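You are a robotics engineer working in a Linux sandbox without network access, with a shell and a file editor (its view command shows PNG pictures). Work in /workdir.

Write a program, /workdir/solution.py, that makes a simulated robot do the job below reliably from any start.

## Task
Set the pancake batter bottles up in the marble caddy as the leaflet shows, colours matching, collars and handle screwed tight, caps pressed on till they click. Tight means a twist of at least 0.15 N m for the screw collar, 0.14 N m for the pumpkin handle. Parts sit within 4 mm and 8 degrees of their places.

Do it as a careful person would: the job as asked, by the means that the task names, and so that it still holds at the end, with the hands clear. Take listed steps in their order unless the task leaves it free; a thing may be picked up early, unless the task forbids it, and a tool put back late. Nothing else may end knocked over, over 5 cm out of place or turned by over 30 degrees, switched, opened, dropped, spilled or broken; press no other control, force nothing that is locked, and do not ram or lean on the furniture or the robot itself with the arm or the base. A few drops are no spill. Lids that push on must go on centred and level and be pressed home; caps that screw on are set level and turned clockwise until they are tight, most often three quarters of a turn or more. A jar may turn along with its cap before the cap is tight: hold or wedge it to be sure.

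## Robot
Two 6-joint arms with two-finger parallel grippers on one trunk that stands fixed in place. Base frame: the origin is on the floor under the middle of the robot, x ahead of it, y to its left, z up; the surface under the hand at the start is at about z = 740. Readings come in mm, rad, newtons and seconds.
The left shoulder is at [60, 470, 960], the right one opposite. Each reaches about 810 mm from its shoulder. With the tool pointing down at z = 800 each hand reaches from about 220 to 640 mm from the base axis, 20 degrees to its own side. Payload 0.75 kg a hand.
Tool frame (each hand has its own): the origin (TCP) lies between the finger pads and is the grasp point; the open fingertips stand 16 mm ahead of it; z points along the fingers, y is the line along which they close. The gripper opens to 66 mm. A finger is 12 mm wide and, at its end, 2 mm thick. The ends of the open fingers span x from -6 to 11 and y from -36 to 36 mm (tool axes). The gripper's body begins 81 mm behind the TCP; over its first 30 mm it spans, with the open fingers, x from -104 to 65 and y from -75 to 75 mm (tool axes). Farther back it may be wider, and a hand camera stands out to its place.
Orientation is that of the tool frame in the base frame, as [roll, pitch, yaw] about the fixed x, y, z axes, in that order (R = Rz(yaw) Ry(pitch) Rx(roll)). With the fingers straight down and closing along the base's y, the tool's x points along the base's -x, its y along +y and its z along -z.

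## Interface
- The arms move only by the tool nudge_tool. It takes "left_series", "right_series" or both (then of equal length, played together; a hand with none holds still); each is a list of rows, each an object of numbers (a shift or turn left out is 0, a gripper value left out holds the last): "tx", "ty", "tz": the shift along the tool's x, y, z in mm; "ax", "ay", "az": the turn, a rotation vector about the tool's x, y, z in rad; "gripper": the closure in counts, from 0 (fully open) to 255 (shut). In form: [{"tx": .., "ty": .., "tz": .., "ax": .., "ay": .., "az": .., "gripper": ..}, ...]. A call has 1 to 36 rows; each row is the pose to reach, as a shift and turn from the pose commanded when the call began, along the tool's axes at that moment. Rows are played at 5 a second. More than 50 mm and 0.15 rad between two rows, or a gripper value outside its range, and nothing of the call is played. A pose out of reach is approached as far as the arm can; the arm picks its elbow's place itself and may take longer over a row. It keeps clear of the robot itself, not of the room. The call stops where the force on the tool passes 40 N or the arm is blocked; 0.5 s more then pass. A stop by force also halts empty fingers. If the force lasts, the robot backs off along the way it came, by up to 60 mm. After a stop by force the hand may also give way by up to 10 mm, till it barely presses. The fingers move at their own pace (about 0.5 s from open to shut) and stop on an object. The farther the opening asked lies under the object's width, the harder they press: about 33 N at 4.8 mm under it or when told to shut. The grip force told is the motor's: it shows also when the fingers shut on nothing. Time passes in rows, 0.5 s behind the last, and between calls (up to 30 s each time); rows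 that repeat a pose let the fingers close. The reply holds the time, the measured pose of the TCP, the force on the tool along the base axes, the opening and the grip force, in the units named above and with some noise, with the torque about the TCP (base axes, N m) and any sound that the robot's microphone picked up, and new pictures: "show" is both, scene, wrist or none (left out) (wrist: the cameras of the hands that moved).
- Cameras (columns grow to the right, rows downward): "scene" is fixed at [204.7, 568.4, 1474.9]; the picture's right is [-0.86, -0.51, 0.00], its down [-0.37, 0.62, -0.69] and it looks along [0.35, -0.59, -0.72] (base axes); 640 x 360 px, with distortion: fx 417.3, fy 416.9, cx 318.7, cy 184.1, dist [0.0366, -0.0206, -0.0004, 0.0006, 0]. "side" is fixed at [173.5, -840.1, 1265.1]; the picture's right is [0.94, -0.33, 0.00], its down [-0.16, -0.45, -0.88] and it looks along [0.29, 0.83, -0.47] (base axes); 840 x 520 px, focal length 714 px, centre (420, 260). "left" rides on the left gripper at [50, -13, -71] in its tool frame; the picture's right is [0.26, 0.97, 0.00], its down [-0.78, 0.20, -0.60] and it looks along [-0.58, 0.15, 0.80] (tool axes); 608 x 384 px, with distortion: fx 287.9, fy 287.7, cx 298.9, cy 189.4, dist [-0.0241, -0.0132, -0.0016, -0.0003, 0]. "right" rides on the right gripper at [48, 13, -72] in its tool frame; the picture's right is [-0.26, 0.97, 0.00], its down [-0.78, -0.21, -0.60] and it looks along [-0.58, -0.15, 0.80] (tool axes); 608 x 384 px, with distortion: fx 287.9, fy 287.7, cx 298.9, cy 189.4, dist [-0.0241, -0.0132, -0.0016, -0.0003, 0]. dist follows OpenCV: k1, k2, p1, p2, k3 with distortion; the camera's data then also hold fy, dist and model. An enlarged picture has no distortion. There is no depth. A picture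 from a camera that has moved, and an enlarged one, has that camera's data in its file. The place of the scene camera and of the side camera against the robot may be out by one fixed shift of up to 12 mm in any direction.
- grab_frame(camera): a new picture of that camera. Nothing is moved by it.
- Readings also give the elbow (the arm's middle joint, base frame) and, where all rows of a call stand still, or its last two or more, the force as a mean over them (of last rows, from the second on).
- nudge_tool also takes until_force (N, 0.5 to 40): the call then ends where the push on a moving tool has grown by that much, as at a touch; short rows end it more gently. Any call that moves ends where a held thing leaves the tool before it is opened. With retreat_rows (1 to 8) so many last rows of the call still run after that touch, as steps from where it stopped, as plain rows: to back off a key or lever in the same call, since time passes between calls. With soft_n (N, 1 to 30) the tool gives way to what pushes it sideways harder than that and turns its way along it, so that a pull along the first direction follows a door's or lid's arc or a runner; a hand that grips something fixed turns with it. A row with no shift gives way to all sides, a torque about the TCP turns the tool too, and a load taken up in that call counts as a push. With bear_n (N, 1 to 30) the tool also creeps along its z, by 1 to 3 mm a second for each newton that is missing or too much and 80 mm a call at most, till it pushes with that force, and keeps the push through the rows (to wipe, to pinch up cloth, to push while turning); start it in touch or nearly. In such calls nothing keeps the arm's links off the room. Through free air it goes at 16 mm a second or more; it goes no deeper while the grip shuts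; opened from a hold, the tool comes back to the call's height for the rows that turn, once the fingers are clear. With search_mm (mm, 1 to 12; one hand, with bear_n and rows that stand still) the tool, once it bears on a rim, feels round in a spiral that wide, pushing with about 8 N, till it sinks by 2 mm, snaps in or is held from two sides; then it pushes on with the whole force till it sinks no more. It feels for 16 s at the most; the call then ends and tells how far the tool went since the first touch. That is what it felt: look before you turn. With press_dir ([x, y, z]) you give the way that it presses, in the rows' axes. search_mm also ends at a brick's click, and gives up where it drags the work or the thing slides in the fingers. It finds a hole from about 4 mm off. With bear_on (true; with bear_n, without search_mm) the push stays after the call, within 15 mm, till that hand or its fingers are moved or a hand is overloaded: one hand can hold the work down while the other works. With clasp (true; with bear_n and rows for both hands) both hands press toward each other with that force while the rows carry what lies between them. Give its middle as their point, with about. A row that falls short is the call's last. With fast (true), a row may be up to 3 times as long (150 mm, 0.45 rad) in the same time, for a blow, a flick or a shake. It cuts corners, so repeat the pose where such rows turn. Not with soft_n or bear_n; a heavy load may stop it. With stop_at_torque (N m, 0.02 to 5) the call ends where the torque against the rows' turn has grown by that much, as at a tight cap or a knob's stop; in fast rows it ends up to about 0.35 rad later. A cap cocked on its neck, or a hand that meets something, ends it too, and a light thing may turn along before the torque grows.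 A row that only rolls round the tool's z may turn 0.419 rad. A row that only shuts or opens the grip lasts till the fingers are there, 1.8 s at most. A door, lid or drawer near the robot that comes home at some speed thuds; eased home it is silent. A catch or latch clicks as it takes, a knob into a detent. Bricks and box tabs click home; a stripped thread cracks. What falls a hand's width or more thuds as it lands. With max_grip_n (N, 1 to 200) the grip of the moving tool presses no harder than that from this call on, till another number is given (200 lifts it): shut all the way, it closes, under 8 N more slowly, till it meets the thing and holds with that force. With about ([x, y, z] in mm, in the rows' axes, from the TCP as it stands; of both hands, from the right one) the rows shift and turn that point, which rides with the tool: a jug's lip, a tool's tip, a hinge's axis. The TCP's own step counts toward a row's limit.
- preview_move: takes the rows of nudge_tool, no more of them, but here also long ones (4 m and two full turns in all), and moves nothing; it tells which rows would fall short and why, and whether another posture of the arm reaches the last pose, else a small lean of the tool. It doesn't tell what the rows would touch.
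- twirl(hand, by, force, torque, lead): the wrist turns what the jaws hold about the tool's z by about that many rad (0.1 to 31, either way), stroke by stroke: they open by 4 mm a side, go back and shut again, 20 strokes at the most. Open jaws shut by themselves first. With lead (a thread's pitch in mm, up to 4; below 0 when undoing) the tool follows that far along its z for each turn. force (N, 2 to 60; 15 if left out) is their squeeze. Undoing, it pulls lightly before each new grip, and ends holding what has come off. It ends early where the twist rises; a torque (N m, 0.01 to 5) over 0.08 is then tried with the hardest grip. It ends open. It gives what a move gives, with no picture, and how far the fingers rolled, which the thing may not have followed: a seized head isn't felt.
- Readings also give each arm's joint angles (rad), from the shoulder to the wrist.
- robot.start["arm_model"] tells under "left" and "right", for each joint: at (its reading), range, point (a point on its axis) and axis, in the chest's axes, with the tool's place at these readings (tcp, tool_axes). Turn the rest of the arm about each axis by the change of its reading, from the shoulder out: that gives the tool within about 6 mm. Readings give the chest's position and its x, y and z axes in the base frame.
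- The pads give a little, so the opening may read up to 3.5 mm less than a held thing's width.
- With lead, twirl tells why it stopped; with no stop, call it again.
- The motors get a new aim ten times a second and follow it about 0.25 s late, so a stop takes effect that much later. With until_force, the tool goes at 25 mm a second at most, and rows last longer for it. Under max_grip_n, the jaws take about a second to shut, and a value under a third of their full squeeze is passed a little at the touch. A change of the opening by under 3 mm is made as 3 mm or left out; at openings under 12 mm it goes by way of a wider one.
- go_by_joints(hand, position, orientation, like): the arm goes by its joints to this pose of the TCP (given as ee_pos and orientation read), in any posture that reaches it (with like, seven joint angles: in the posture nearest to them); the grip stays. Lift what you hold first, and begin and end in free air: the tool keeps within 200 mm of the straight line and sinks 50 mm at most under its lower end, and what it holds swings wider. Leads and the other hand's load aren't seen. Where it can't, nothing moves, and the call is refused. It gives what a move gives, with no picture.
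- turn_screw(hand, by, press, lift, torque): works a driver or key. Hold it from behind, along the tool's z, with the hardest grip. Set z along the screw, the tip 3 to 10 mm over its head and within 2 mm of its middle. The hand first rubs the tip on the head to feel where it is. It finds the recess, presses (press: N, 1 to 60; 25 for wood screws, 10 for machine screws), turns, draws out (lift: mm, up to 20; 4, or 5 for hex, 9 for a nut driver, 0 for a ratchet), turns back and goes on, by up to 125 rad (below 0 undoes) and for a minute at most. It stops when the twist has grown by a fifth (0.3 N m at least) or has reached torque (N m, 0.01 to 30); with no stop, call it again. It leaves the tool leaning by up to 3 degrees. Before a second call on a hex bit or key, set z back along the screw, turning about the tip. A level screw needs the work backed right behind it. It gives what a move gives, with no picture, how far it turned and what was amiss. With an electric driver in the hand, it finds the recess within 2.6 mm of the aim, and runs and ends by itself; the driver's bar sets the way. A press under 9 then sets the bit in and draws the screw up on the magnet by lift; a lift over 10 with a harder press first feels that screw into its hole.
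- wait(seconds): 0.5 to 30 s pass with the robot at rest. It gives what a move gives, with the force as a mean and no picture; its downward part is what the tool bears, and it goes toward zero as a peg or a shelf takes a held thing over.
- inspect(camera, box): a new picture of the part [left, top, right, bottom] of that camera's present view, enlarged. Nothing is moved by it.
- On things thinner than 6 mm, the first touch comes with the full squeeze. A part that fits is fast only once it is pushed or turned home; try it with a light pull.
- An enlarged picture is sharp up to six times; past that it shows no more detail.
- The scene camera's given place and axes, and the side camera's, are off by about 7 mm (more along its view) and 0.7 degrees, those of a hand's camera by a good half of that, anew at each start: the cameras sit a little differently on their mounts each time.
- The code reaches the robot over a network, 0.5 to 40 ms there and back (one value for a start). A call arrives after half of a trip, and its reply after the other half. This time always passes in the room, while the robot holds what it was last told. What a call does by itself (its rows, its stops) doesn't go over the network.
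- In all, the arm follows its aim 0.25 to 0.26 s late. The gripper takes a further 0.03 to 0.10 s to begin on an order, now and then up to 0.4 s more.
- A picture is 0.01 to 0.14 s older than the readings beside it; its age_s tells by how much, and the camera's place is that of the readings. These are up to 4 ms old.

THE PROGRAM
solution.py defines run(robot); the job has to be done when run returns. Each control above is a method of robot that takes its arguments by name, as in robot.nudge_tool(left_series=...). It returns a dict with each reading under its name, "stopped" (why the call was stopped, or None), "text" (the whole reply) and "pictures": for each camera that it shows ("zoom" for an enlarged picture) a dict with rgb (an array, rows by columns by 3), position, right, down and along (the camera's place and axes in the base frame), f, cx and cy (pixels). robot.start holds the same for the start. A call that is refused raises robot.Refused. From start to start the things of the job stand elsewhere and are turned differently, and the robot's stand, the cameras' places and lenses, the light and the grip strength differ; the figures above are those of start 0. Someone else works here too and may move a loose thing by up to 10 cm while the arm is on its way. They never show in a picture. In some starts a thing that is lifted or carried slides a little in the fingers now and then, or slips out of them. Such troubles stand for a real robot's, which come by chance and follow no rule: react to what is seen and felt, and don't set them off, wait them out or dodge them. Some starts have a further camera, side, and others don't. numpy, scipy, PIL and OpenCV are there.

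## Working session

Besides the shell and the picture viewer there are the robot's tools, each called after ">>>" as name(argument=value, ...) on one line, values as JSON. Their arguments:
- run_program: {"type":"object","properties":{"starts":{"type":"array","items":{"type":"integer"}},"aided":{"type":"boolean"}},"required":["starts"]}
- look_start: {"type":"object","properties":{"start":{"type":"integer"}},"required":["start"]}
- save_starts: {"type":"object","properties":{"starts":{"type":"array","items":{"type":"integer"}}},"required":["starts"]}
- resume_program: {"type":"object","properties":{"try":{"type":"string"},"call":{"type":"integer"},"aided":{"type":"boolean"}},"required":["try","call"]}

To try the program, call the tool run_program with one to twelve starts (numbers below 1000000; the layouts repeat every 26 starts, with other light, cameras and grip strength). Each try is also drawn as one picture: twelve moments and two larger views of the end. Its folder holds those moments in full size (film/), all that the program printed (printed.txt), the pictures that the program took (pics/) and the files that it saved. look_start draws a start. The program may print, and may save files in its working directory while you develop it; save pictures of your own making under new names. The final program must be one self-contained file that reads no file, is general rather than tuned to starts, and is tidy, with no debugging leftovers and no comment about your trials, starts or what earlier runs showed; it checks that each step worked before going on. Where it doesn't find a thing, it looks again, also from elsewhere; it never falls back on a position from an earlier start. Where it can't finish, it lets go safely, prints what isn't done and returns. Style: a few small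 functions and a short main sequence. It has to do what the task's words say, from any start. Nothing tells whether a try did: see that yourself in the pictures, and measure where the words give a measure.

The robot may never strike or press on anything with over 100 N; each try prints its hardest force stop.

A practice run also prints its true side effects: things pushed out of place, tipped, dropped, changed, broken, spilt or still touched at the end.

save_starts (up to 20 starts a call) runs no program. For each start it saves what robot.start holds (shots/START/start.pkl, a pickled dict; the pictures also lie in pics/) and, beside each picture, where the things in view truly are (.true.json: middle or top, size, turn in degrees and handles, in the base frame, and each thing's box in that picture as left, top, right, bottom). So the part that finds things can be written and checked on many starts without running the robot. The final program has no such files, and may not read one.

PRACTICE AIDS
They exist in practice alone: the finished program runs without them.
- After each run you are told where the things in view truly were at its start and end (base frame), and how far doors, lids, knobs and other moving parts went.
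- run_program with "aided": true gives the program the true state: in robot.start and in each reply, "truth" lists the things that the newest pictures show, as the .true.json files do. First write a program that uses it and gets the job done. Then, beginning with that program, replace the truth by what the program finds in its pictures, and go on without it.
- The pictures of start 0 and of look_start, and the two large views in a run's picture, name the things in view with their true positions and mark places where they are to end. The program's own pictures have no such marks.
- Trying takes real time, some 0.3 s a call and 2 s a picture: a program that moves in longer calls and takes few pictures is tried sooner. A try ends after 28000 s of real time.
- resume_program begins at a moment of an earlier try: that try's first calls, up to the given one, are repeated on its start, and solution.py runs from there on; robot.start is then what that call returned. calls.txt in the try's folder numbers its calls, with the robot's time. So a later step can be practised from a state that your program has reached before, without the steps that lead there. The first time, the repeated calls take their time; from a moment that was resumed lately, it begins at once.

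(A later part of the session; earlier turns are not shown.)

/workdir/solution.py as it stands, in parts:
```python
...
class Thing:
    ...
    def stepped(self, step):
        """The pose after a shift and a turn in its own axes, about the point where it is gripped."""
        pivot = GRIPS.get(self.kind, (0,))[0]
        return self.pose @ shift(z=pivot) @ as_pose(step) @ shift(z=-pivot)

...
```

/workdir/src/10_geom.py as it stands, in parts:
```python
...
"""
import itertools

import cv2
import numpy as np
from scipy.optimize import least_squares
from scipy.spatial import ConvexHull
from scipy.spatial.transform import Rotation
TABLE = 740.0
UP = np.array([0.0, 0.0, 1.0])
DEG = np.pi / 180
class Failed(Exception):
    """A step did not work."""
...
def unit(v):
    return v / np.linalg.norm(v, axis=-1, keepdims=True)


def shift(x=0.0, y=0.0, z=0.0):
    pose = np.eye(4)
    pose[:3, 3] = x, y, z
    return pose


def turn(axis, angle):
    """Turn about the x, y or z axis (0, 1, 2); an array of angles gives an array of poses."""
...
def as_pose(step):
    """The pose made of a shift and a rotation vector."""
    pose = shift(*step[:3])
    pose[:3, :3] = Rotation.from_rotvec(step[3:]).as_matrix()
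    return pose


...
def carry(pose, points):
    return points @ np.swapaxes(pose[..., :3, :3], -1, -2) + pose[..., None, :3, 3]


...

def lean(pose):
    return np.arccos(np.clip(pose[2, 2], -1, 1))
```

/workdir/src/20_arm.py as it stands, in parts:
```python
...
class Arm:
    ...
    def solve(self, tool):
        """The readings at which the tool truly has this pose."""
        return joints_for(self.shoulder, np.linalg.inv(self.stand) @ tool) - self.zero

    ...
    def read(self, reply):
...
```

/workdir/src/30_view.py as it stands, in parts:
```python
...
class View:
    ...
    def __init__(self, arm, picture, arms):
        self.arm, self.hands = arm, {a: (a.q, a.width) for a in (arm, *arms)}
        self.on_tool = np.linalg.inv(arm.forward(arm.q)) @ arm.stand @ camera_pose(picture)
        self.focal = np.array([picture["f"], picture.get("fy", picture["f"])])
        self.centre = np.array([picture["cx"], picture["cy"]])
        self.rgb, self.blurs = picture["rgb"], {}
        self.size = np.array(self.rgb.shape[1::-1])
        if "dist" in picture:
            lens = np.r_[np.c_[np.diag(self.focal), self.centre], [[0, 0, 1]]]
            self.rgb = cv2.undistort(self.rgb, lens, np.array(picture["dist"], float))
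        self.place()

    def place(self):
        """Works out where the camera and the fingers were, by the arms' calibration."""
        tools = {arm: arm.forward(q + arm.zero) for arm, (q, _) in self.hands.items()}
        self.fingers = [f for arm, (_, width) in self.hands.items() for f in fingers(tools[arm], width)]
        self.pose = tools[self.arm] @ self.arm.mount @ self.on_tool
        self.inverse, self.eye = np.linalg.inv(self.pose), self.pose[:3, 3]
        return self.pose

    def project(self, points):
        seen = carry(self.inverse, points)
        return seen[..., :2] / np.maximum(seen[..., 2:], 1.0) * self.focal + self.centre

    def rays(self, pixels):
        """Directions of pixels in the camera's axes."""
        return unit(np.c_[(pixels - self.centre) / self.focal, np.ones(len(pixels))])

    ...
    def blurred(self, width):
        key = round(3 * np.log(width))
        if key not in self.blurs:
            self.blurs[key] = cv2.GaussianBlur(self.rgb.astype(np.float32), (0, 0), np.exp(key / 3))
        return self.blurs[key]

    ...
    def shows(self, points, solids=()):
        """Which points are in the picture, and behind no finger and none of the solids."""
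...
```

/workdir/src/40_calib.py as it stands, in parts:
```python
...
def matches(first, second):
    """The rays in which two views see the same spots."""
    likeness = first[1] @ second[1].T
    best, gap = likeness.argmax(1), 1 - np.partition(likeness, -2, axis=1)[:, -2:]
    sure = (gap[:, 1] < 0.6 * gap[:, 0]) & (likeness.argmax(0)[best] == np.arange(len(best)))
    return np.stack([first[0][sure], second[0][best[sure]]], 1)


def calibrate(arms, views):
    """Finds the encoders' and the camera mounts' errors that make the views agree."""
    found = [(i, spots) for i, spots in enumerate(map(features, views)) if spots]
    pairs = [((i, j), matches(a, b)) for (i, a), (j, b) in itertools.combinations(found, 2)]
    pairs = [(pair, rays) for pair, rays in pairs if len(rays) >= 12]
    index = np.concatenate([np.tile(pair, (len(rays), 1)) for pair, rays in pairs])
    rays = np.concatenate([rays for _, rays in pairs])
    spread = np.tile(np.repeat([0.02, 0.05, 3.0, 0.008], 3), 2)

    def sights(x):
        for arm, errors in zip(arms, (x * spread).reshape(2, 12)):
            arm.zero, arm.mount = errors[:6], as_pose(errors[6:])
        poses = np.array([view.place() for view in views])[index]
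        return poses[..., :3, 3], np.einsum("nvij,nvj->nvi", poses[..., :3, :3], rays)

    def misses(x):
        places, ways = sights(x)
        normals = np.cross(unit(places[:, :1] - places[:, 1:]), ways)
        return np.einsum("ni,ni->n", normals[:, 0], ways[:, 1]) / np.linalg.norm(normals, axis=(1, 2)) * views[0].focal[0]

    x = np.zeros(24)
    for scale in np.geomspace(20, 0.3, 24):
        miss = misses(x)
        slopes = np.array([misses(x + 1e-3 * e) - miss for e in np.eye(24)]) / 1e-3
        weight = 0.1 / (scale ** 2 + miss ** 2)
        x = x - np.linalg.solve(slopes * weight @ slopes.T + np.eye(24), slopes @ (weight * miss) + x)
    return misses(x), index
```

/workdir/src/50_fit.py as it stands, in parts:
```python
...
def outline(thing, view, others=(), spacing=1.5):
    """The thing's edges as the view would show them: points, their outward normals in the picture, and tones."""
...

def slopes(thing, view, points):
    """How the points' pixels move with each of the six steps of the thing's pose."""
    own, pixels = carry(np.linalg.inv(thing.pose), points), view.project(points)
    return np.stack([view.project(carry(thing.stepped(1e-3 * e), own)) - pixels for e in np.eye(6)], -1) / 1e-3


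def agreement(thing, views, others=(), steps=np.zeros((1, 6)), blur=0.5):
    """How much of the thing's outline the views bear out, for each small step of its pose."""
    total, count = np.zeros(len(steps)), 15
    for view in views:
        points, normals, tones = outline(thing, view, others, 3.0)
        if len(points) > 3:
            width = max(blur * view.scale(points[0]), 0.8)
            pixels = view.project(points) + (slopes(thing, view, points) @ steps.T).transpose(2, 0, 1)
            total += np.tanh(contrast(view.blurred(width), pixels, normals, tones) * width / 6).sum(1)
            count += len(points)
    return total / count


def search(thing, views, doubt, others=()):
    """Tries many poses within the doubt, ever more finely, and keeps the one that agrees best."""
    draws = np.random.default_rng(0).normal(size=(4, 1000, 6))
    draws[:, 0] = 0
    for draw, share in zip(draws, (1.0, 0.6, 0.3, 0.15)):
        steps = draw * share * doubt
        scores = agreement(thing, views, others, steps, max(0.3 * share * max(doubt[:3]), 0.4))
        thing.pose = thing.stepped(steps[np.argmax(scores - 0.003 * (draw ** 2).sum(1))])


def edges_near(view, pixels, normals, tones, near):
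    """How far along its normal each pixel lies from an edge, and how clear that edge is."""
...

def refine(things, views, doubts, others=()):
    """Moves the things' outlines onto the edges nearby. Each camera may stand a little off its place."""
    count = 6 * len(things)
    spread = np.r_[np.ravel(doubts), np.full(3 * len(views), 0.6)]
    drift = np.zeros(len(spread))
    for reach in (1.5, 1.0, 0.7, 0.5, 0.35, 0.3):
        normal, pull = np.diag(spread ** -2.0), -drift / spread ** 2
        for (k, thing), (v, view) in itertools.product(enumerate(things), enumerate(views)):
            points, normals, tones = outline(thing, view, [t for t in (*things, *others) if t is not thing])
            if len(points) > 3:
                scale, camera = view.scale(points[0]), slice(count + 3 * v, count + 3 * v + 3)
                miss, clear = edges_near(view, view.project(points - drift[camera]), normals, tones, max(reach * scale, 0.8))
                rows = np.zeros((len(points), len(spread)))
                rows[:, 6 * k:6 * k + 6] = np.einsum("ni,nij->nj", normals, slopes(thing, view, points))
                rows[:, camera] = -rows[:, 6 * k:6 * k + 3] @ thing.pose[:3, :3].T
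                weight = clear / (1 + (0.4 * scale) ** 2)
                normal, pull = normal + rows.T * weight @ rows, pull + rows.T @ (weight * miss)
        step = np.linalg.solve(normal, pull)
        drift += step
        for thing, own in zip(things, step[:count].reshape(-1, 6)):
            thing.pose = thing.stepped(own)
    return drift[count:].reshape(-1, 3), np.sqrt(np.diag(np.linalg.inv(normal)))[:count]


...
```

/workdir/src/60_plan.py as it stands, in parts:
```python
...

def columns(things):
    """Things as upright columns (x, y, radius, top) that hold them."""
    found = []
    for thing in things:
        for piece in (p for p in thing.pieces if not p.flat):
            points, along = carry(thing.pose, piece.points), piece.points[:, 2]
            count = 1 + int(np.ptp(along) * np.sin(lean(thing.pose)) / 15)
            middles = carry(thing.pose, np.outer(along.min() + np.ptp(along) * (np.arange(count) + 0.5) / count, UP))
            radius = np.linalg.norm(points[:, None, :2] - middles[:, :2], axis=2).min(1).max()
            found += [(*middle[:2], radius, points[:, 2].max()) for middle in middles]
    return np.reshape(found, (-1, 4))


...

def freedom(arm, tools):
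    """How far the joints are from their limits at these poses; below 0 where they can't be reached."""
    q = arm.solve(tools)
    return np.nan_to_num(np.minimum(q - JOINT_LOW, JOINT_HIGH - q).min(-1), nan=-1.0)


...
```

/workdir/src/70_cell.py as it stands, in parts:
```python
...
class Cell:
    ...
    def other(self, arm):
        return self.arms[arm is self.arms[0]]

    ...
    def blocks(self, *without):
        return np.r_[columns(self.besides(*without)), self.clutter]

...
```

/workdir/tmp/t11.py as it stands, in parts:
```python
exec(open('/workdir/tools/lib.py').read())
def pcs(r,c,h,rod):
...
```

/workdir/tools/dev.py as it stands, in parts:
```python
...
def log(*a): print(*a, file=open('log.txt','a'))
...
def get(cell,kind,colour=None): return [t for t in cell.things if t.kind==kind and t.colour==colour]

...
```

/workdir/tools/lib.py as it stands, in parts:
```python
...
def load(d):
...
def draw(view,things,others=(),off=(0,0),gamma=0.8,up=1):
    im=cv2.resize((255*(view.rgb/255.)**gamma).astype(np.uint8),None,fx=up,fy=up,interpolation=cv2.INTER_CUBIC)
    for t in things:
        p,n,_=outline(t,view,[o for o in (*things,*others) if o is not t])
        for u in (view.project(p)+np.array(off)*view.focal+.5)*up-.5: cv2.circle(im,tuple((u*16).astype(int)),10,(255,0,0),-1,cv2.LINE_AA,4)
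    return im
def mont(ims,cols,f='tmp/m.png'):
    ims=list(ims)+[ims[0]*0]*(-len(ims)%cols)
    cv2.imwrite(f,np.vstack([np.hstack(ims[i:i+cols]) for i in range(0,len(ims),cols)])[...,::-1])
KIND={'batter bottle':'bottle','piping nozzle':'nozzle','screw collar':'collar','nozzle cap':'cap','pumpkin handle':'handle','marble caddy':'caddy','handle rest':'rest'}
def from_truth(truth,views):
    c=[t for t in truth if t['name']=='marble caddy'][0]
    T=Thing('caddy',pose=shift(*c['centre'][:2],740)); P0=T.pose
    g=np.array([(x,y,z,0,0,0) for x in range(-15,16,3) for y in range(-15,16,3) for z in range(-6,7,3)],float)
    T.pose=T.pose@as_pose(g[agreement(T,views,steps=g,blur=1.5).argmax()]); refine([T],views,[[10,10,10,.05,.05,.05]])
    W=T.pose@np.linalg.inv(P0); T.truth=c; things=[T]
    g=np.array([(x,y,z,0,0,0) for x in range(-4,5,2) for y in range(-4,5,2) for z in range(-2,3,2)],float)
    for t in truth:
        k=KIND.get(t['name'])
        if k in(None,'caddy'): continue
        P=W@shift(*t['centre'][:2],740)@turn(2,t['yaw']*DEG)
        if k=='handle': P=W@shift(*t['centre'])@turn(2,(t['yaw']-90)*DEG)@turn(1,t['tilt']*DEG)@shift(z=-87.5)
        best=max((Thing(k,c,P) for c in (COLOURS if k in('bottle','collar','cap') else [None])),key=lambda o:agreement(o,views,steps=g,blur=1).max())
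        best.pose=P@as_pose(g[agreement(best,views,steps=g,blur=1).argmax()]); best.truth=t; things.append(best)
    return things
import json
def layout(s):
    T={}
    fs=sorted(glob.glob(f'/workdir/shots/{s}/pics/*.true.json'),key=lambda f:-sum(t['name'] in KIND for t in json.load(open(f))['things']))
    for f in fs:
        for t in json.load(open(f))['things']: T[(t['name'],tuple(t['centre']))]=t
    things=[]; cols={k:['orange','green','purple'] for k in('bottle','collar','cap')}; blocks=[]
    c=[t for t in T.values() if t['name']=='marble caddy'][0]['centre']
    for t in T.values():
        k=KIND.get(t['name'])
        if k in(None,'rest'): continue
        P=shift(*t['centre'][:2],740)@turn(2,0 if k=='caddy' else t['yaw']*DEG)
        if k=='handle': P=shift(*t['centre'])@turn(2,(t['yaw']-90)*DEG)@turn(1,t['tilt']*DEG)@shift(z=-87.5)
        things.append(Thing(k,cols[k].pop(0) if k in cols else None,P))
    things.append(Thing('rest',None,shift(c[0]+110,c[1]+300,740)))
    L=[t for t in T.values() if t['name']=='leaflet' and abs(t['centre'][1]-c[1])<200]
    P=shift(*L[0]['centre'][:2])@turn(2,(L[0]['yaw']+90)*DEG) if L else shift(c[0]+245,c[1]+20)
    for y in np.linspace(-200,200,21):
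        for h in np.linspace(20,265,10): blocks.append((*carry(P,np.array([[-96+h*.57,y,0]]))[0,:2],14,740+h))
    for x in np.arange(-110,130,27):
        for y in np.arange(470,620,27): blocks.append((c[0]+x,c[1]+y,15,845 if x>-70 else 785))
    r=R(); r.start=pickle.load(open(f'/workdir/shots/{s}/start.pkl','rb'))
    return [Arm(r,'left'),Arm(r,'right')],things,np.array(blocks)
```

View /workdir/tmp/m.png

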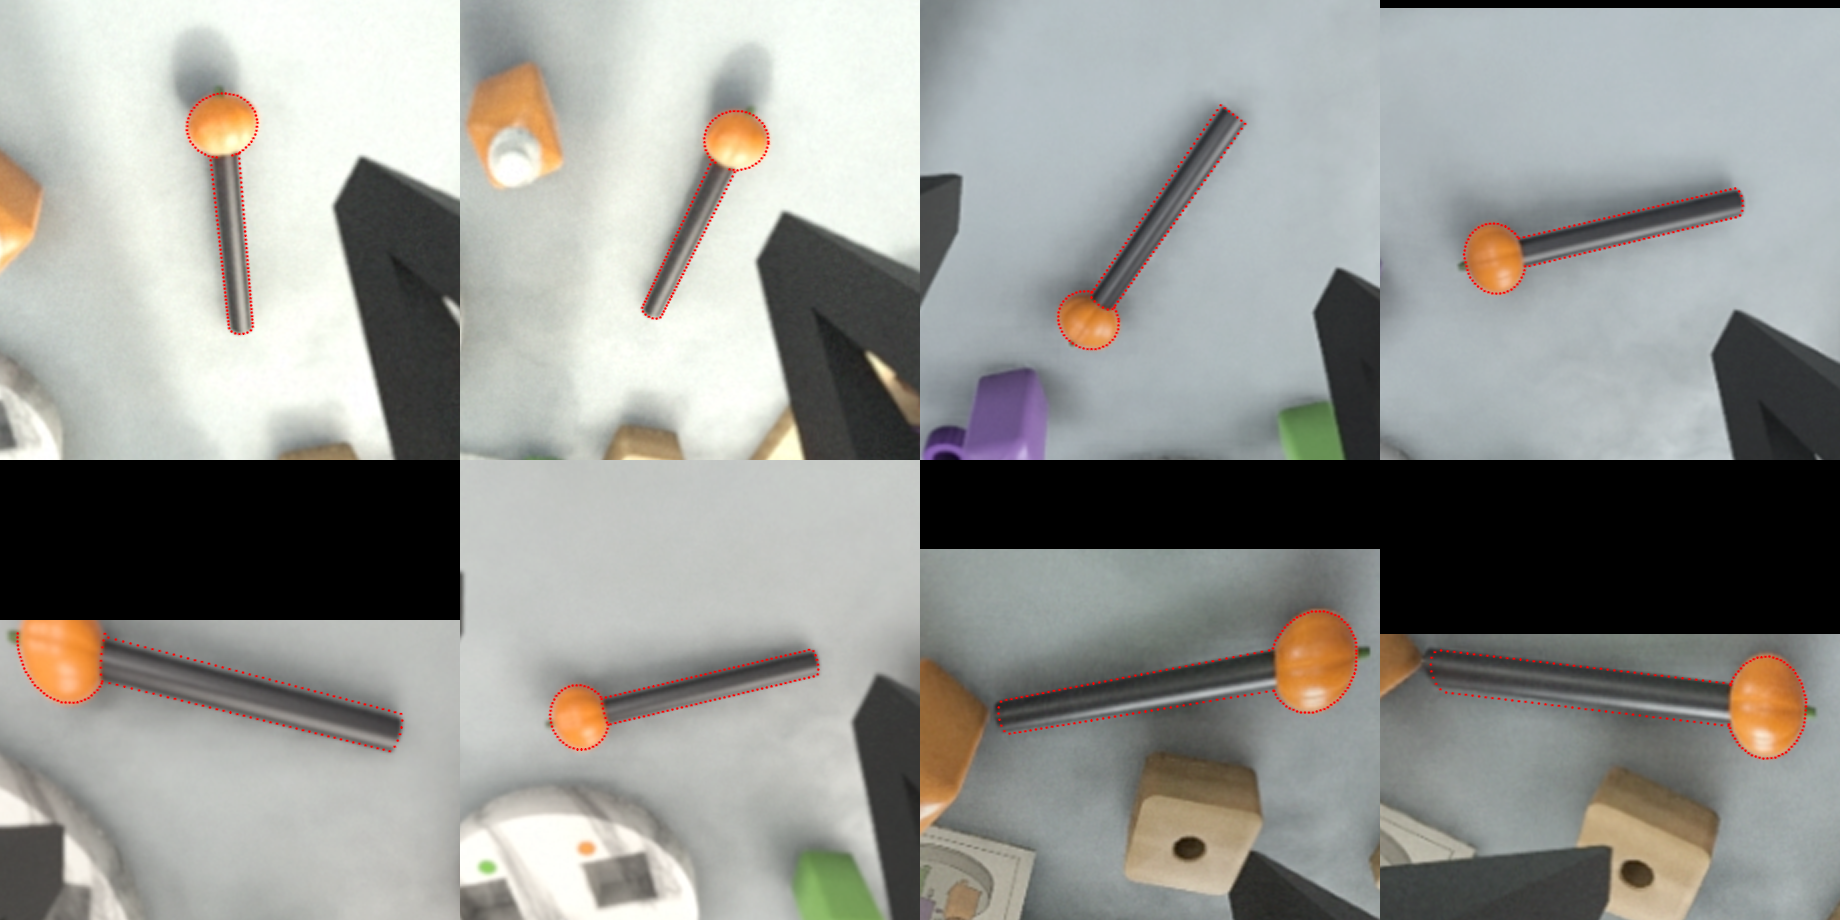

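```bash
cd /workdir && mkdir -p old && cp -r src old/src_v1 && cp -r tools old/tools_v1 && mv src/dev_[a-d].py src/e?.py src/x_*.py old/ && python - <<'E'
import re
s=open('src/10_geom.py').read()
s=s.replace('import itertools\n','import itertools\nfrom collections import namedtuple\n').replace('from scipy.optimize import least_squares\n','from scipy.ndimage import gaussian_filter, maximum_filter\n').replace('import ConvexHull','import ConvexHull, cKDTree')
s=s.replace('''def lean(pose):''','''def about(point, pose):
    """The motion of a pose, taken about this point."""
    return shift(*point) @ pose @ shift(*-point)


def lean(pose):''').replace('''    return np.arccos(np.clip(pose[2, 2], -1, 1))
''','''    return np.arccos(np.clip(pose[2, 2], -1, 1))


def spin(pose):
    return np.arctan2(pose[1, 0] - pose[0, 1], pose[0, 0] + pose[1, 1])
''')
open('src/10_geom.py','w').write(s)
E
cat > src/25_shapes.py <<'E'
# ---------------------------------------------------------------- shapes

TONES = {"purple": (0.3, -1.0, 0.7), "green": (-0.4, 1.0, -0.6), "orange": (0.8, -0.3, -0.5), "dark": (-0.3, -0.3, -0.3)}
COLOURS = ("purple", "green", "orange")
POCKETS = {"purple": (58.0, 0.0), "green": (-29.0, -50.2), "orange": (-29.0, 50.2)}
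DOTS = {"purple": (58.5, 36.8), "green": (-64.6, -35.1), "orange": (-64.6, 35.1)}

# grip: the height on its axis at which a part is gripped; width: its width there; past: how far the fingertips reach past.
# Heights of its foot in the caddy: home in the end, loose when just set on, lip where it can catch, over all beneath it.
# rests: the leans, in degrees, at which it can come to rest on the table.
Part = namedtuple("Part", "grip width past home loose lip over rests")
PARTS = {"bottle": Part(98.0, 27.0, 9.0, 8.0, 8.0, 35.0, 36.0, (0, 90)),
         "nozzle": Part(34.0, 8.0, 5.0, 110.0, 110.0, 118.0, 118.0, (0, 104)),
         "collar": Part(15.0, 38.0, 7.0, 96.0, 103.0, 112.0, 148.0, (0, 90, 180)),
         "cap": Part(13.0, 16.0, 6.5, 136.3, 137.3, 148.0, 148.0, (0, 90)),
         "handle": Part(152.5, 41.0, 8.0, 35.0, 42.0, 50.0, 50.0, (85,)),
         "caddy": Part(*np.zeros(7), (0,))}


class Piece:
    """A convex piece of a thing; a flat one is a mark on it. tone names its colour, if it has a telling one."""

    def __init__(self, points, tone=None):
        self.points, self.tone = np.array(points, float), tone
        self.middle = self.points.mean(0)
        self.radius = np.linalg.norm(self.points - self.middle, axis=1).max()
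        self.flat = np.ptp(self.points[:, 2]) < 0.01
        self.planes = None if self.flat else np.unique(ConvexHull(self.points).equations.round(4), axis=0)

    def hides(self, eye, points, margin):
        """Which of the points lie behind this piece, grown by the margin; all in its own axes."""
        start = self.planes @ np.r_[eye, 1] - margin
        slope = (points - eye) @ self.planes[:, :3].T + 1e-9
        reach = -start / slope
        return np.where(slope < 0, reach, 0).max(1) < np.where(slope > 0, reach, 1).min(1).clip(None, 1)


def turned(*profile, at=(0.0, 0.0), sides=40):
    """Points of a turned piece from its (radius, height) pairs."""
    angle = np.arange(sides) * 2 * np.pi / sides
    return np.concatenate([np.c_[at[0] + r * np.cos(angle), at[1] + r * np.sin(angle), np.full(sides, z)] for r, z in profile])


def square(half, corner, z, at=(0.0, 0.0)):
    points = turned((corner, z), sides=20) @ turn(2, np.pi / 20)[:3, :3]
    points[:, :2] += np.sign(points[:, :2]) * (half - corner) + at
    return points


def pieces_of(kind, colour):
    if kind == "bottle":
        return [Piece(np.r_[square(21, 5, 0), square(22, 6, 2), square(22, 6, 74), turned((14, 86))], colour),
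                Piece(turned((13.5, 86), (13.5, 102))), Piece(turned((8.2, 102), (8.2, 108), (6.2, 110)))]
    if kind == "nozzle":
        return [Piece(turned((13, 0), (13, 2))), Piece(turned((10.5, 2), (10.5, 11), (6, 26))),
                Piece(turned((4, 26), (4, 37), (3, 38)))]
    if kind == "collar":
        return [Piece(turned((19, 0), (19, 18), (18, 20)), colour), Piece(turned((11.2, 20)))]
    if kind == "cap":
        return [Piece(turned((8, 0), (8, 17), (6, 21)), colour)]
    if kind == "handle":
        bulge = [(20.7 * np.cos(a), 152.5 + 17.7 * np.sin(a)) for a in np.linspace(-1.25, 1.25, 9)]
        return [Piece(turned(*bulge), "orange"), Piece(turned((8, 0), (8, 136)), "dark")]
    return [Piece(turned((99.6, 0), (99.6, 35), sides=90)), Piece(turned((3.9, 35), (3.9, 48.5), (2.7, 50))),
            *(Piece(square(22.5, 0.1, 33.8, at), "dark") for at in POCKETS.values()),
            *(Piece(turned((6, 35.5), at=at), colour) for colour, at in DOTS.items())]


class Thing:
    """A thing of the set. Its z is its own axis, from the middle of its foot. seat is its pose in the caddy, once there."""

    def __init__(self, kind, colour=None, pose=None):
        self.kind, self.colour, self.pose, self.seat = kind, colour, pose, None
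        self.part, self.pieces = PARTS[kind], pieces_of(kind, colour)

    @property
    def points(self):
        return np.concatenate([piece.points for piece in self.pieces])

    @property
    def pivot(self):
        return self.pose[:3, 3] + self.part.grip * self.pose[:3, 2]

    def step(self, step):
        """Shifts the thing, and turns it about the point where it is gripped."""
        self.pose = about(self.pivot, as_pose(step)) @ self.pose

    def __str__(self):
        return f"{self.colour or ''} {self.kind}".strip()


def joined(first, *rest):
    """One thing made of several that stand on each other."""
    whole = Thing(first.kind, first.colour, first.pose)
    whole.pieces += [Piece(carry(np.linalg.inv(first.pose) @ t.pose, p.points), p.tone) for t in rest for p in t.pieces]
    return whole


def columns(things):
    """Things as upright columns (x, y, radius, top) that hold them."""
    found = []
    for thing in things:
        for piece in (p for p in thing.pieces if not p.flat):
            points, along = carry(thing.pose, piece.points), piece.points[:, 2]
            count = 1 + int(np.ptp(along) * np.sin(lean(thing.pose)) / 15)
            middles = carry(thing.pose, np.outer(along.min() + np.ptp(along) * (np.arange(count) + 0.5) / count, UP))
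            radius = np.linalg.norm(points[:, None, :2] - middles[:, :2], axis=2).min(1).max()
            found += [(*middle[:2], radius, points[:, 2].max()) for middle in middles]
    return np.reshape(found, (-1, 4))


def clearance(points, blocks):
    """The least gap between each set of points and the columns."""
    gap = np.full(points.shape[:-2], 100.0)
    low, high = points.min(-2), points.max(-2)
    for x, y, radius, top in blocks:
        near = (np.maximum(low[..., :2] - (x, y), (x, y) - high[..., :2]).max(-1) < radius + 40) & (low[..., 2] < top + 40)
        if near.any():
            some = points[near]
            own = np.maximum(np.hypot(some[..., 0] - x, some[..., 1] - y) - radius, some[..., 2] - top)
            gap[near] = np.minimum(gap[near], own.min(-1))
    return gap


FINGER = Piece([(-3, 0, 16), (9, 0, 16), (-3, 2, 16), (9, 2, 16), (31, 0, -50), (31, 22, -50), (-25, 0, -50), (-25, 22, -50)])


def fingers(tool, width):
    return [(FINGER, tool @ np.diag([1, side, 1, 1]) @ shift(y=width / 2)) for side in (1, -1)]


E
python - <<'E'
s=open('/workdir/src/50_fit.py').read()
a=s.index('def slopes'); b=s.index('def agreement')
s=s[:a]+'''def slopes(thing, view, points):
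    """How the points' pixels move with each of the six steps of the thing's pose."""
    axes = np.eye(3)[:, None]
    moves = np.concatenate([axes + 0 * points, np.cross(axes, points - thing.pivot)])
    return np.moveaxis(view.project(points + 1e-3 * moves) - view.project(points), 0, -1) / 1e-3


'''+s[b:]
s=s.replace("thing.pose = thing.stepped(steps[np.argmax(scores - 0.003 * (draw ** 2).sum(1))])","thing.step(steps[np.argmax(scores - 0.005 * (draw ** 2).sum(1))])")
s=s[:s.index('def refine')]+'''def refine(thing, views, doubt, others=()):
    """Moves the thing's outline onto the edges nearby."""
    moved, prior = np.zeros(6), np.maximum(doubt, 1e-5) ** -2.0
    for reach in (1.2, 0.8, 0.5, 0.35, 0.3):
        normal, pull = np.diag(prior), -moved * prior
        for view in views:
            points, normals, tones = outline(thing, view, others)
            if len(points) > 3:
                scale = view.scale(points[0])
                miss, clear = edges_near(view, view.project(points), normals, tones, max(reach * scale, 0.8))
                rows = np.einsum("ni,nij->nj", normals, slopes(thing, view, points))
                weight = clear / (1 + (0.4 * scale) ** 2)
                normal, pull = normal + rows.T * weight @ rows, pull + rows.T @ (weight * miss)
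        step = np.linalg.solve(normal, pull)
        moved += step
        thing.step(step)


def fit(thing, views, doubt, others=()):
    """Fits the thing's pose to the views; doubt holds how far it may be off in each of the six steps."""
    search(thing, views, np.array(doubt), others)
    refine(thing, views, np.array(doubt), others)
    return agreement(thing, views, others)[0]


def register(view, landmark, others):
    """Shifts the view's camera so that it shows the landmark where it is known to be."""
    known = landmark.pose
    score = fit(landmark, [view], (2, 2, 1.5, 0, 0, 0), others)
    view.drift, landmark.pose = (known - landmark.pose)[:3, 3], known
    view.place()
    return score


'''
open('/workdir/src/50_fit.py','w').write(s)
s=open('/workdir/src/30_view.py').read()
s=s.replace('self.rgb, self.blurs = picture["rgb"], {}','self.rgb, self.blurs, self.drift = picture["rgb"], {}, np.zeros(3)').replace('self.pose = tools[self.arm] @','self.pose = shift(*self.drift) @ tools[self.arm] @')
open('/workdir/src/30_view.py','w').write(s)
s=open('/workdir/src/40_calib.py').read()
a=s.index('def calibrate')
s=s[:a]+'''class Sightings:
    """Spots that two views have in common, as pairs of rays."""

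    def __init__(self, views):
        found = [(i, spots) for i, spots in enumerate(map(features, views)) if spots]
        pairs = [((i, j), matches(a, b)) for (i, a), (j, b) in itertools.combinations(found, 2)]
        pairs = [(pair, rays) for pair, rays in pairs if len(rays) >= 12]
        if len(pairs) < len(views):
            raise Failed("the pictures have too little in common")
        self.views, self.rays = views, np.concatenate([rays for _, rays in pairs])
        self.index = np.concatenate([np.tile(pair, (len(rays), 1)) for pair, rays in pairs])

    def lines(self):
        poses = np.array([view.place() for view in self.views])[self.index]
        return poses[..., :3, 3], np.einsum("nvij,nvj->nvi", poses[..., :3, :3], self.rays)

    def misses(self):
        """By how many pixels the two rays of each spot miss each other."""
        places, ways = self.lines()
        normals = np.cross(unit(places[:, :1] - places[:, 1:]), ways)
        return np.einsum("ni,ni->n", normals[:, 0], ways[:, 1]) / np.linalg.norm(normals, axis=(1, 2)) * self.views[0].focal[0]

    def points(self):
        """Where the rays meet, for the spots that were seen from well apart and have neighbours."""
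        places, ways = self.lines()
        normal = np.cross(ways[:, 0], ways[:, 1])
        far = np.einsum("ni,ni->n", np.cross(places[:, 1] - places[:, 0], ways[:, 1]), normal) / (normal ** 2).sum(1)
        good = (np.abs(self.misses()) < 0.5) & (np.linalg.norm(normal, axis=1) > 0.25) & (far > 120)
        points = (places[:, 0] + far[:, None] * ways[:, 0])[good]
        points = points[np.unique(points // 6, axis=0, return_index=True)[1]]
        return points[cKDTree(points).query_ball_point(points, 20, return_length=True) >= 5]


def calibrate(arms, sightings):
    """Finds the encoders' and the camera mounts' errors that make the views agree."""
    spread = np.tile(np.repeat([0.02, 0.05, 3.0, 0.008], 3), 2)

    def misses(x):
        for arm, errors in zip(arms, (x * spread).reshape(2, 12)):
            arm.zero, arm.mount = errors[:6], as_pose(errors[6:])
        return sightings.misses()

    x = np.zeros(24)
    for scale in np.geomspace(20, 0.3, 24):
        miss = misses(x)
        slope = np.array([misses(x + 1e-3 * e) - miss for e in np.eye(24)]) / 1e-3
        weight = 0.1 / (scale ** 2 + miss ** 2)
        x = x - np.linalg.solve(slope * weight @ slope.T + np.eye(24), slope @ (weight * miss) + x)
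    if np.median(np.abs(misses(x))) > 1:
        raise Failed("the cameras can't be brought to agree")


'''
open('/workdir/src/40_calib.py','w').write(s)
s=open('/workdir/src/60_plan.py').read()
s=s[:s.index('def columns')]+s[s.index('def freedom'):]
open('/workdir/src/60_plan.py','w').write(s)
E
cat > src/55_find.py <<'E'
# ---------------------------------------------------------------- finding things

HUES = {"purple": (0.5, 0.86), "green": (-0.45, -0.89), "orange": (0.6, -0.8)}
CELL = 4.0
GRID = np.stack(np.meshgrid(np.arange(180, 900, CELL), np.arange(-680, 680, CELL), indexing="ij"), -1)
LAYERS = np.array([10.0, 22.0, 35.0, 55.0, 75.0, 95.0])


def marks(view):
    """For each pixel: whether it has each of the colours, whether there are edges about it, whether it shows the room."""
    picture, clear = np.log(view.blurred(1.0) + 8), view.clear
    chroma = picture[..., ::2] - picture[..., 1:2]
    chroma -= np.median(chroma[clear > 0], axis=0)
    least = np.maximum(0.9 * np.linalg.norm(chroma, axis=2), 0.3)
    span = cv2.morphologyEx(picture.mean(2), cv2.MORPH_GRADIENT, np.ones((5, 5)))
    busy = cv2.GaussianBlur(np.minimum(span / 0.25, 1), (0, 0), 2)
    return [(mark * clear).astype(np.float32) for mark in (*(chroma @ hue > least for hue in HUES.values()), busy, 1)]


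def votes(views):
    """For each colour and for edges: the share of the views that show it at each place of each layer over the table."""
    total = np.zeros((5, len(LAYERS), *GRID.shape[:2]))
    for view in views:
        found = marks(view)
        for i, height in enumerate(LAYERS):
            points = np.dstack([GRID, np.full(GRID.shape[:2], TABLE + height)])
            pixels = view.project(points).astype(np.float32)
            weight = 200 / np.linalg.norm(points - view.eye, axis=2)
            total[:, i] += [weight * cv2.remap(mark, pixels, None, cv2.INTER_LINEAR) for mark in found]
    return dict(zip((*HUES, "busy"), total[:4] / (total[4] + 0.3)))


def likely_spots(thing, shares, blocks):
    """The free places that look most like the thing in colour and size."""
    if thing.kind == "caddy":
        far = np.hypot(*np.mgrid[-32:33, -32:33]) * CELL
        ring = np.exp(-((far - 99) / 5) ** 2) - 0.85 * np.exp(-((far - 116) / 5) ** 2)
        score = cv2.filter2D(shares["busy"][2], -1, ring)
    else:
        size = np.ptp(thing.pieces[0].points[:, 0]) / CELL
        share = shares[thing.pieces[0].tone or "busy"][:2 if thing.kind in ("bottle", "handle", "nozzle") else 1].mean(0)
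        score = gaussian_filter(share ** 2, size / 4) - gaussian_filter(share ** 2, size / 1.5)
    peaks = (score == maximum_filter(score, 7)) & (score > 0)
    spots = GRID[peaks][np.argsort(-score[peaks])]
    free = clearance(np.c_[spots, np.full(len(spots), TABLE)][:, None], blocks) > 0
    return spots[free][:10 if thing.kind == "nozzle" else 4]


def resting_poses(thing, spot):
    """The ways in which the thing may rest on the table, with its main piece over the spot."""
    for tilt in thing.part.rests:
        tipped = turn(1, tilt * DEG) @ shift(z=-thing.pieces[0].middle[2])
        period = 360 if tilt % 180 or thing.kind == "caddy" else 90 if thing.kind == "bottle" else 1
        for heading in range(0, period, 10 if thing.kind in ("caddy", "handle") else 20):
            yield shift(*spot, TABLE - carry(tipped, thing.points)[:, 2].min()) @ turn(2, heading * DEG) @ tipped


def resting_doubt(thing, across, up):
    """How far the pose of a resting thing may be off."""
    round_ = np.sin(lean(thing.pose)) < 0.3 and thing.kind not in ("bottle", "caddy")
    tilt = 0.01 * across if thing.kind == "handle" else 0
    return across, across, up, tilt, tilt, 0 if round_ else across * min(1 / np.ptp(thing.points) * 3, 0.04)


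def best_views(views, point, count):
    """The views that show the point largest."""
    return sorted((v for v in views if v.shows(point[None])[0]), key=lambda v: -v.scale(point))[:count]


def find(thing, views, shares, others):
    """Puts the thing where the views bear it out best, and tells how well they do."""
    draws, tried = np.random.default_rng(0).normal(size=(200, 6)), []
    for spot in likely_spots(thing, shares, columns(others)):
        near = best_views(views, np.r_[spot, TABLE + 20], 6)
        for thing.pose in resting_poses(thing, spot):
            steps = draws * resting_doubt(thing, 4, 2)
            scores = agreement(thing, near, (), steps, 2.0)
            thing.step(steps[scores.argmax()])
            tried.append((scores.max() + 0.1 * (lean(thing.pose) < 0.3), thing.pose))
    fitted = [(0.0, None)]
    for _, thing.pose in sorted(tried, key=lambda pair: -pair[0])[:4]:
        near = best_views(views, thing.pivot + 20 * UP, 12)
        fitted.append((fit(thing, near, resting_doubt(thing, 3, 2), others), thing.pose))
    score, thing.pose = max(fitted, key=lambda pair: pair[0])
    return score


def clutter(shares, points, things):
    """Columns for all else on the table: what is coloured, and what has a pattern, like the leaflet."""
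    coloured = np.cumprod(sum(shares[colour] for colour in HUES) > 0.7, axis=0).sum(0)
    points = np.r_[points, np.c_[GRID[coloured > 0], TABLE + 10 + LAYERS[coloured[coloured > 0] - 1]]]
    inside = ((points[:, :2] > GRID[10, 0]) & (points[:, :2] < GRID[-1, -1])).all(1) & (points[:, 2] > TABLE + 15)
    points = points[inside & (clearance(points[:, None], columns(things) + (0, 0, 10, 10)) > 0)]
    points = points[np.argsort(-points[:, 2])]
    points = points[np.unique(points[:, :2] // 12, axis=0, return_index=True)[1]]
    return np.c_[points[:, :2], np.full(len(points), 12), points[:, 2] + 5]


E
python - <<'E'
s=open('/workdir/tools/lib.py').read()
s=s.replace("view.project(p)+np.array(off)*view.focal+.5","view.project(p)+.5")
a=s.index('def from_truth'); b=s.index('import json')
s=s[:a]+s[b:]
s=s.replace("    things.append(Thing('rest',None,shift(c[0]+110,c[1]+300,740)))\n","    blocks.append((c[0]+110,c[1]+300,43,780))\n")
open('/workdir/tools/lib.py','w').write(s)
E
cat > tmp/d2.py <<'E'
exec(open('/workdir/tools/lib.py').read())
ims=[]
for s in map(int,sys.argv[1:]):
    arms,views,zs,truth=load(f'runs/010_start{s}'); views=views[2:]; t0=time.time(); sh=votes(views)
    T=[Thing('caddy')]+[Thing('bottle',c) for c in COLOURS]+[Thing('handle')]+[Thing(k,c) for k in('collar','cap') for c in COLOURS]+[Thing('nozzle') for c in COLOURS]
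    out=[]
    for i,t in enumerate(T):
        sc=find(t,views,sh,T[:i]); mid=carry(t.pose,np.array([[0,0,87.5 if t.kind=='handle' else 0]]))[0]
        if i==0: off=mid[:2]-[x for x in truth if x['name']=='marble caddy'][0]['centre'][:2]
        d=min(np.linalg.norm(mid[:2]-off-x['centre'][:2]) for x in truth if KIND.get(x['name'])==t.kind)
        out.append(f'{t.kind[:3]} {sc:.2f} {d:.0f}'+(f' L{np.degrees(lean(t.pose)):.0f}' if lean(t.pose)>.1 else ''))
    print(s,round(time.time()-t0),' | '.join(out))
    C=clutter(sh,Sightings(views).points(),T); im=np.zeros((720,1360,3),np.uint8)
    for B,col in((C,0),(columns(T),1)):
        for x,y,r,z in B[np.argsort(B[:,3])]: c=[0,0,0]; c[col]=int(min(255,60+(z-740))); c[2]=int(min(255,max(0,z-840))); cv2.circle(im,(int(680-y),int(900-x)),int(r),c,-1)
    ims.append(cv2.resize(im,None,fx=.5,fy=.5,interpolation=cv2.INTER_AREA)); print(len(C))
mont(ims,3)
E
python tmp/d2.py 0 1 2 3 4 5 6 7
```

```text
0 32 cad 0.91 0 | bot 0.82 2 | bot 0.82 3 | bot 0.82 3 | han 0.96 4 L85 | col 0.93 5 | col 0.94 4 | col 0.95 5 | cap 0.85 3 | cap 0.91 3 | cap 0.92 2 | noz 0.51 3 | noz 0.50 3 | noz 0.49 3
555
1 29 cad 0.91 0 | bot 0.86 1 | bot 0.80 1 | bot 0.86 2 | han 0.47 715 L86 | col 0.93 2 | col 0.95 0 | col 0.31 637 L90 | cap 0.80 2 | cap 0.91 2 | cap 0.93 3 | noz 0.66 2 | noz 0.51 1 | noz 0.44 2
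411
2 33 cad 0.87 0 | bot 0.81 2 | bot 0.78 2 | bot 0.87 3 | han 0.78 2 L85 | col 0.94 2 | col 0.92 3 | col 0.95 1 L180 | cap 0.87 2 | cap 0.89 1 | cap 0.94 1 | noz 0.56 2 | noz 0.58 1 | noz 0.58 1
688
3 35 cad 0.90 0 | bot 0.84 0 | bot 0.83 1 | bot 0.83 1 | han 0.71 3 L85 | col 0.92 1 | col 0.93 1 | col 0.97 1 | cap 0.88 1 | cap 0.90 1 | cap 0.95 0 | noz 0.52 1 | noz 0.49 0 | noz 0.49 1
446
4 32 cad 0.92 0 | bot 0.78 3 | bot 0.85 2 | bot 0.90 5 | han 0.94 3 L86 | col 0.90 2 | col 0.94 2 | col 0.97 3 | cap 0.91 2 | cap 0.92 1 | cap 0.93 2 | noz 0.62 3 | noz 0.56 2 | noz 0.54 4
644
5 39 cad 0.92 0 | bot 0.82 3 | bot 0.82 3 | bot 0.87 4 | han 0.80 5 L84 | col 0.95 2 | col 0.95 2 | col 0.97 3 | cap 0.89 2 | cap 0.93 3 | cap 0.93 1 | noz 0.57 2 | noz 0.55 2 | noz 0.55 3
422
6 46 cad 0.90 0 | bot 0.84 4 | bot 0.87 3 | bot 0.89 3 | han 0.84 6 L94 | col 0.93 5 | col 0.94 3 | col 0.96 5 | cap 0.83 5 | cap 0.86 3 | cap 0.92 5 | noz 0.61 4 | noz 0.56 4 | noz 0.52 2
559
7 35 cad 0.91 0 | bot 0.67 2 | bot 0.86 2 | bot 0.84 4 | han 0.95 1 L86 | col 0.95 1 | col 0.92 0 | col 0.95 2 | cap 0.87 2 | cap 0.87 1 | cap 0.94 2 | noz 0.59 2 | noz 0.59 2 | noz 0.59 2
540
```

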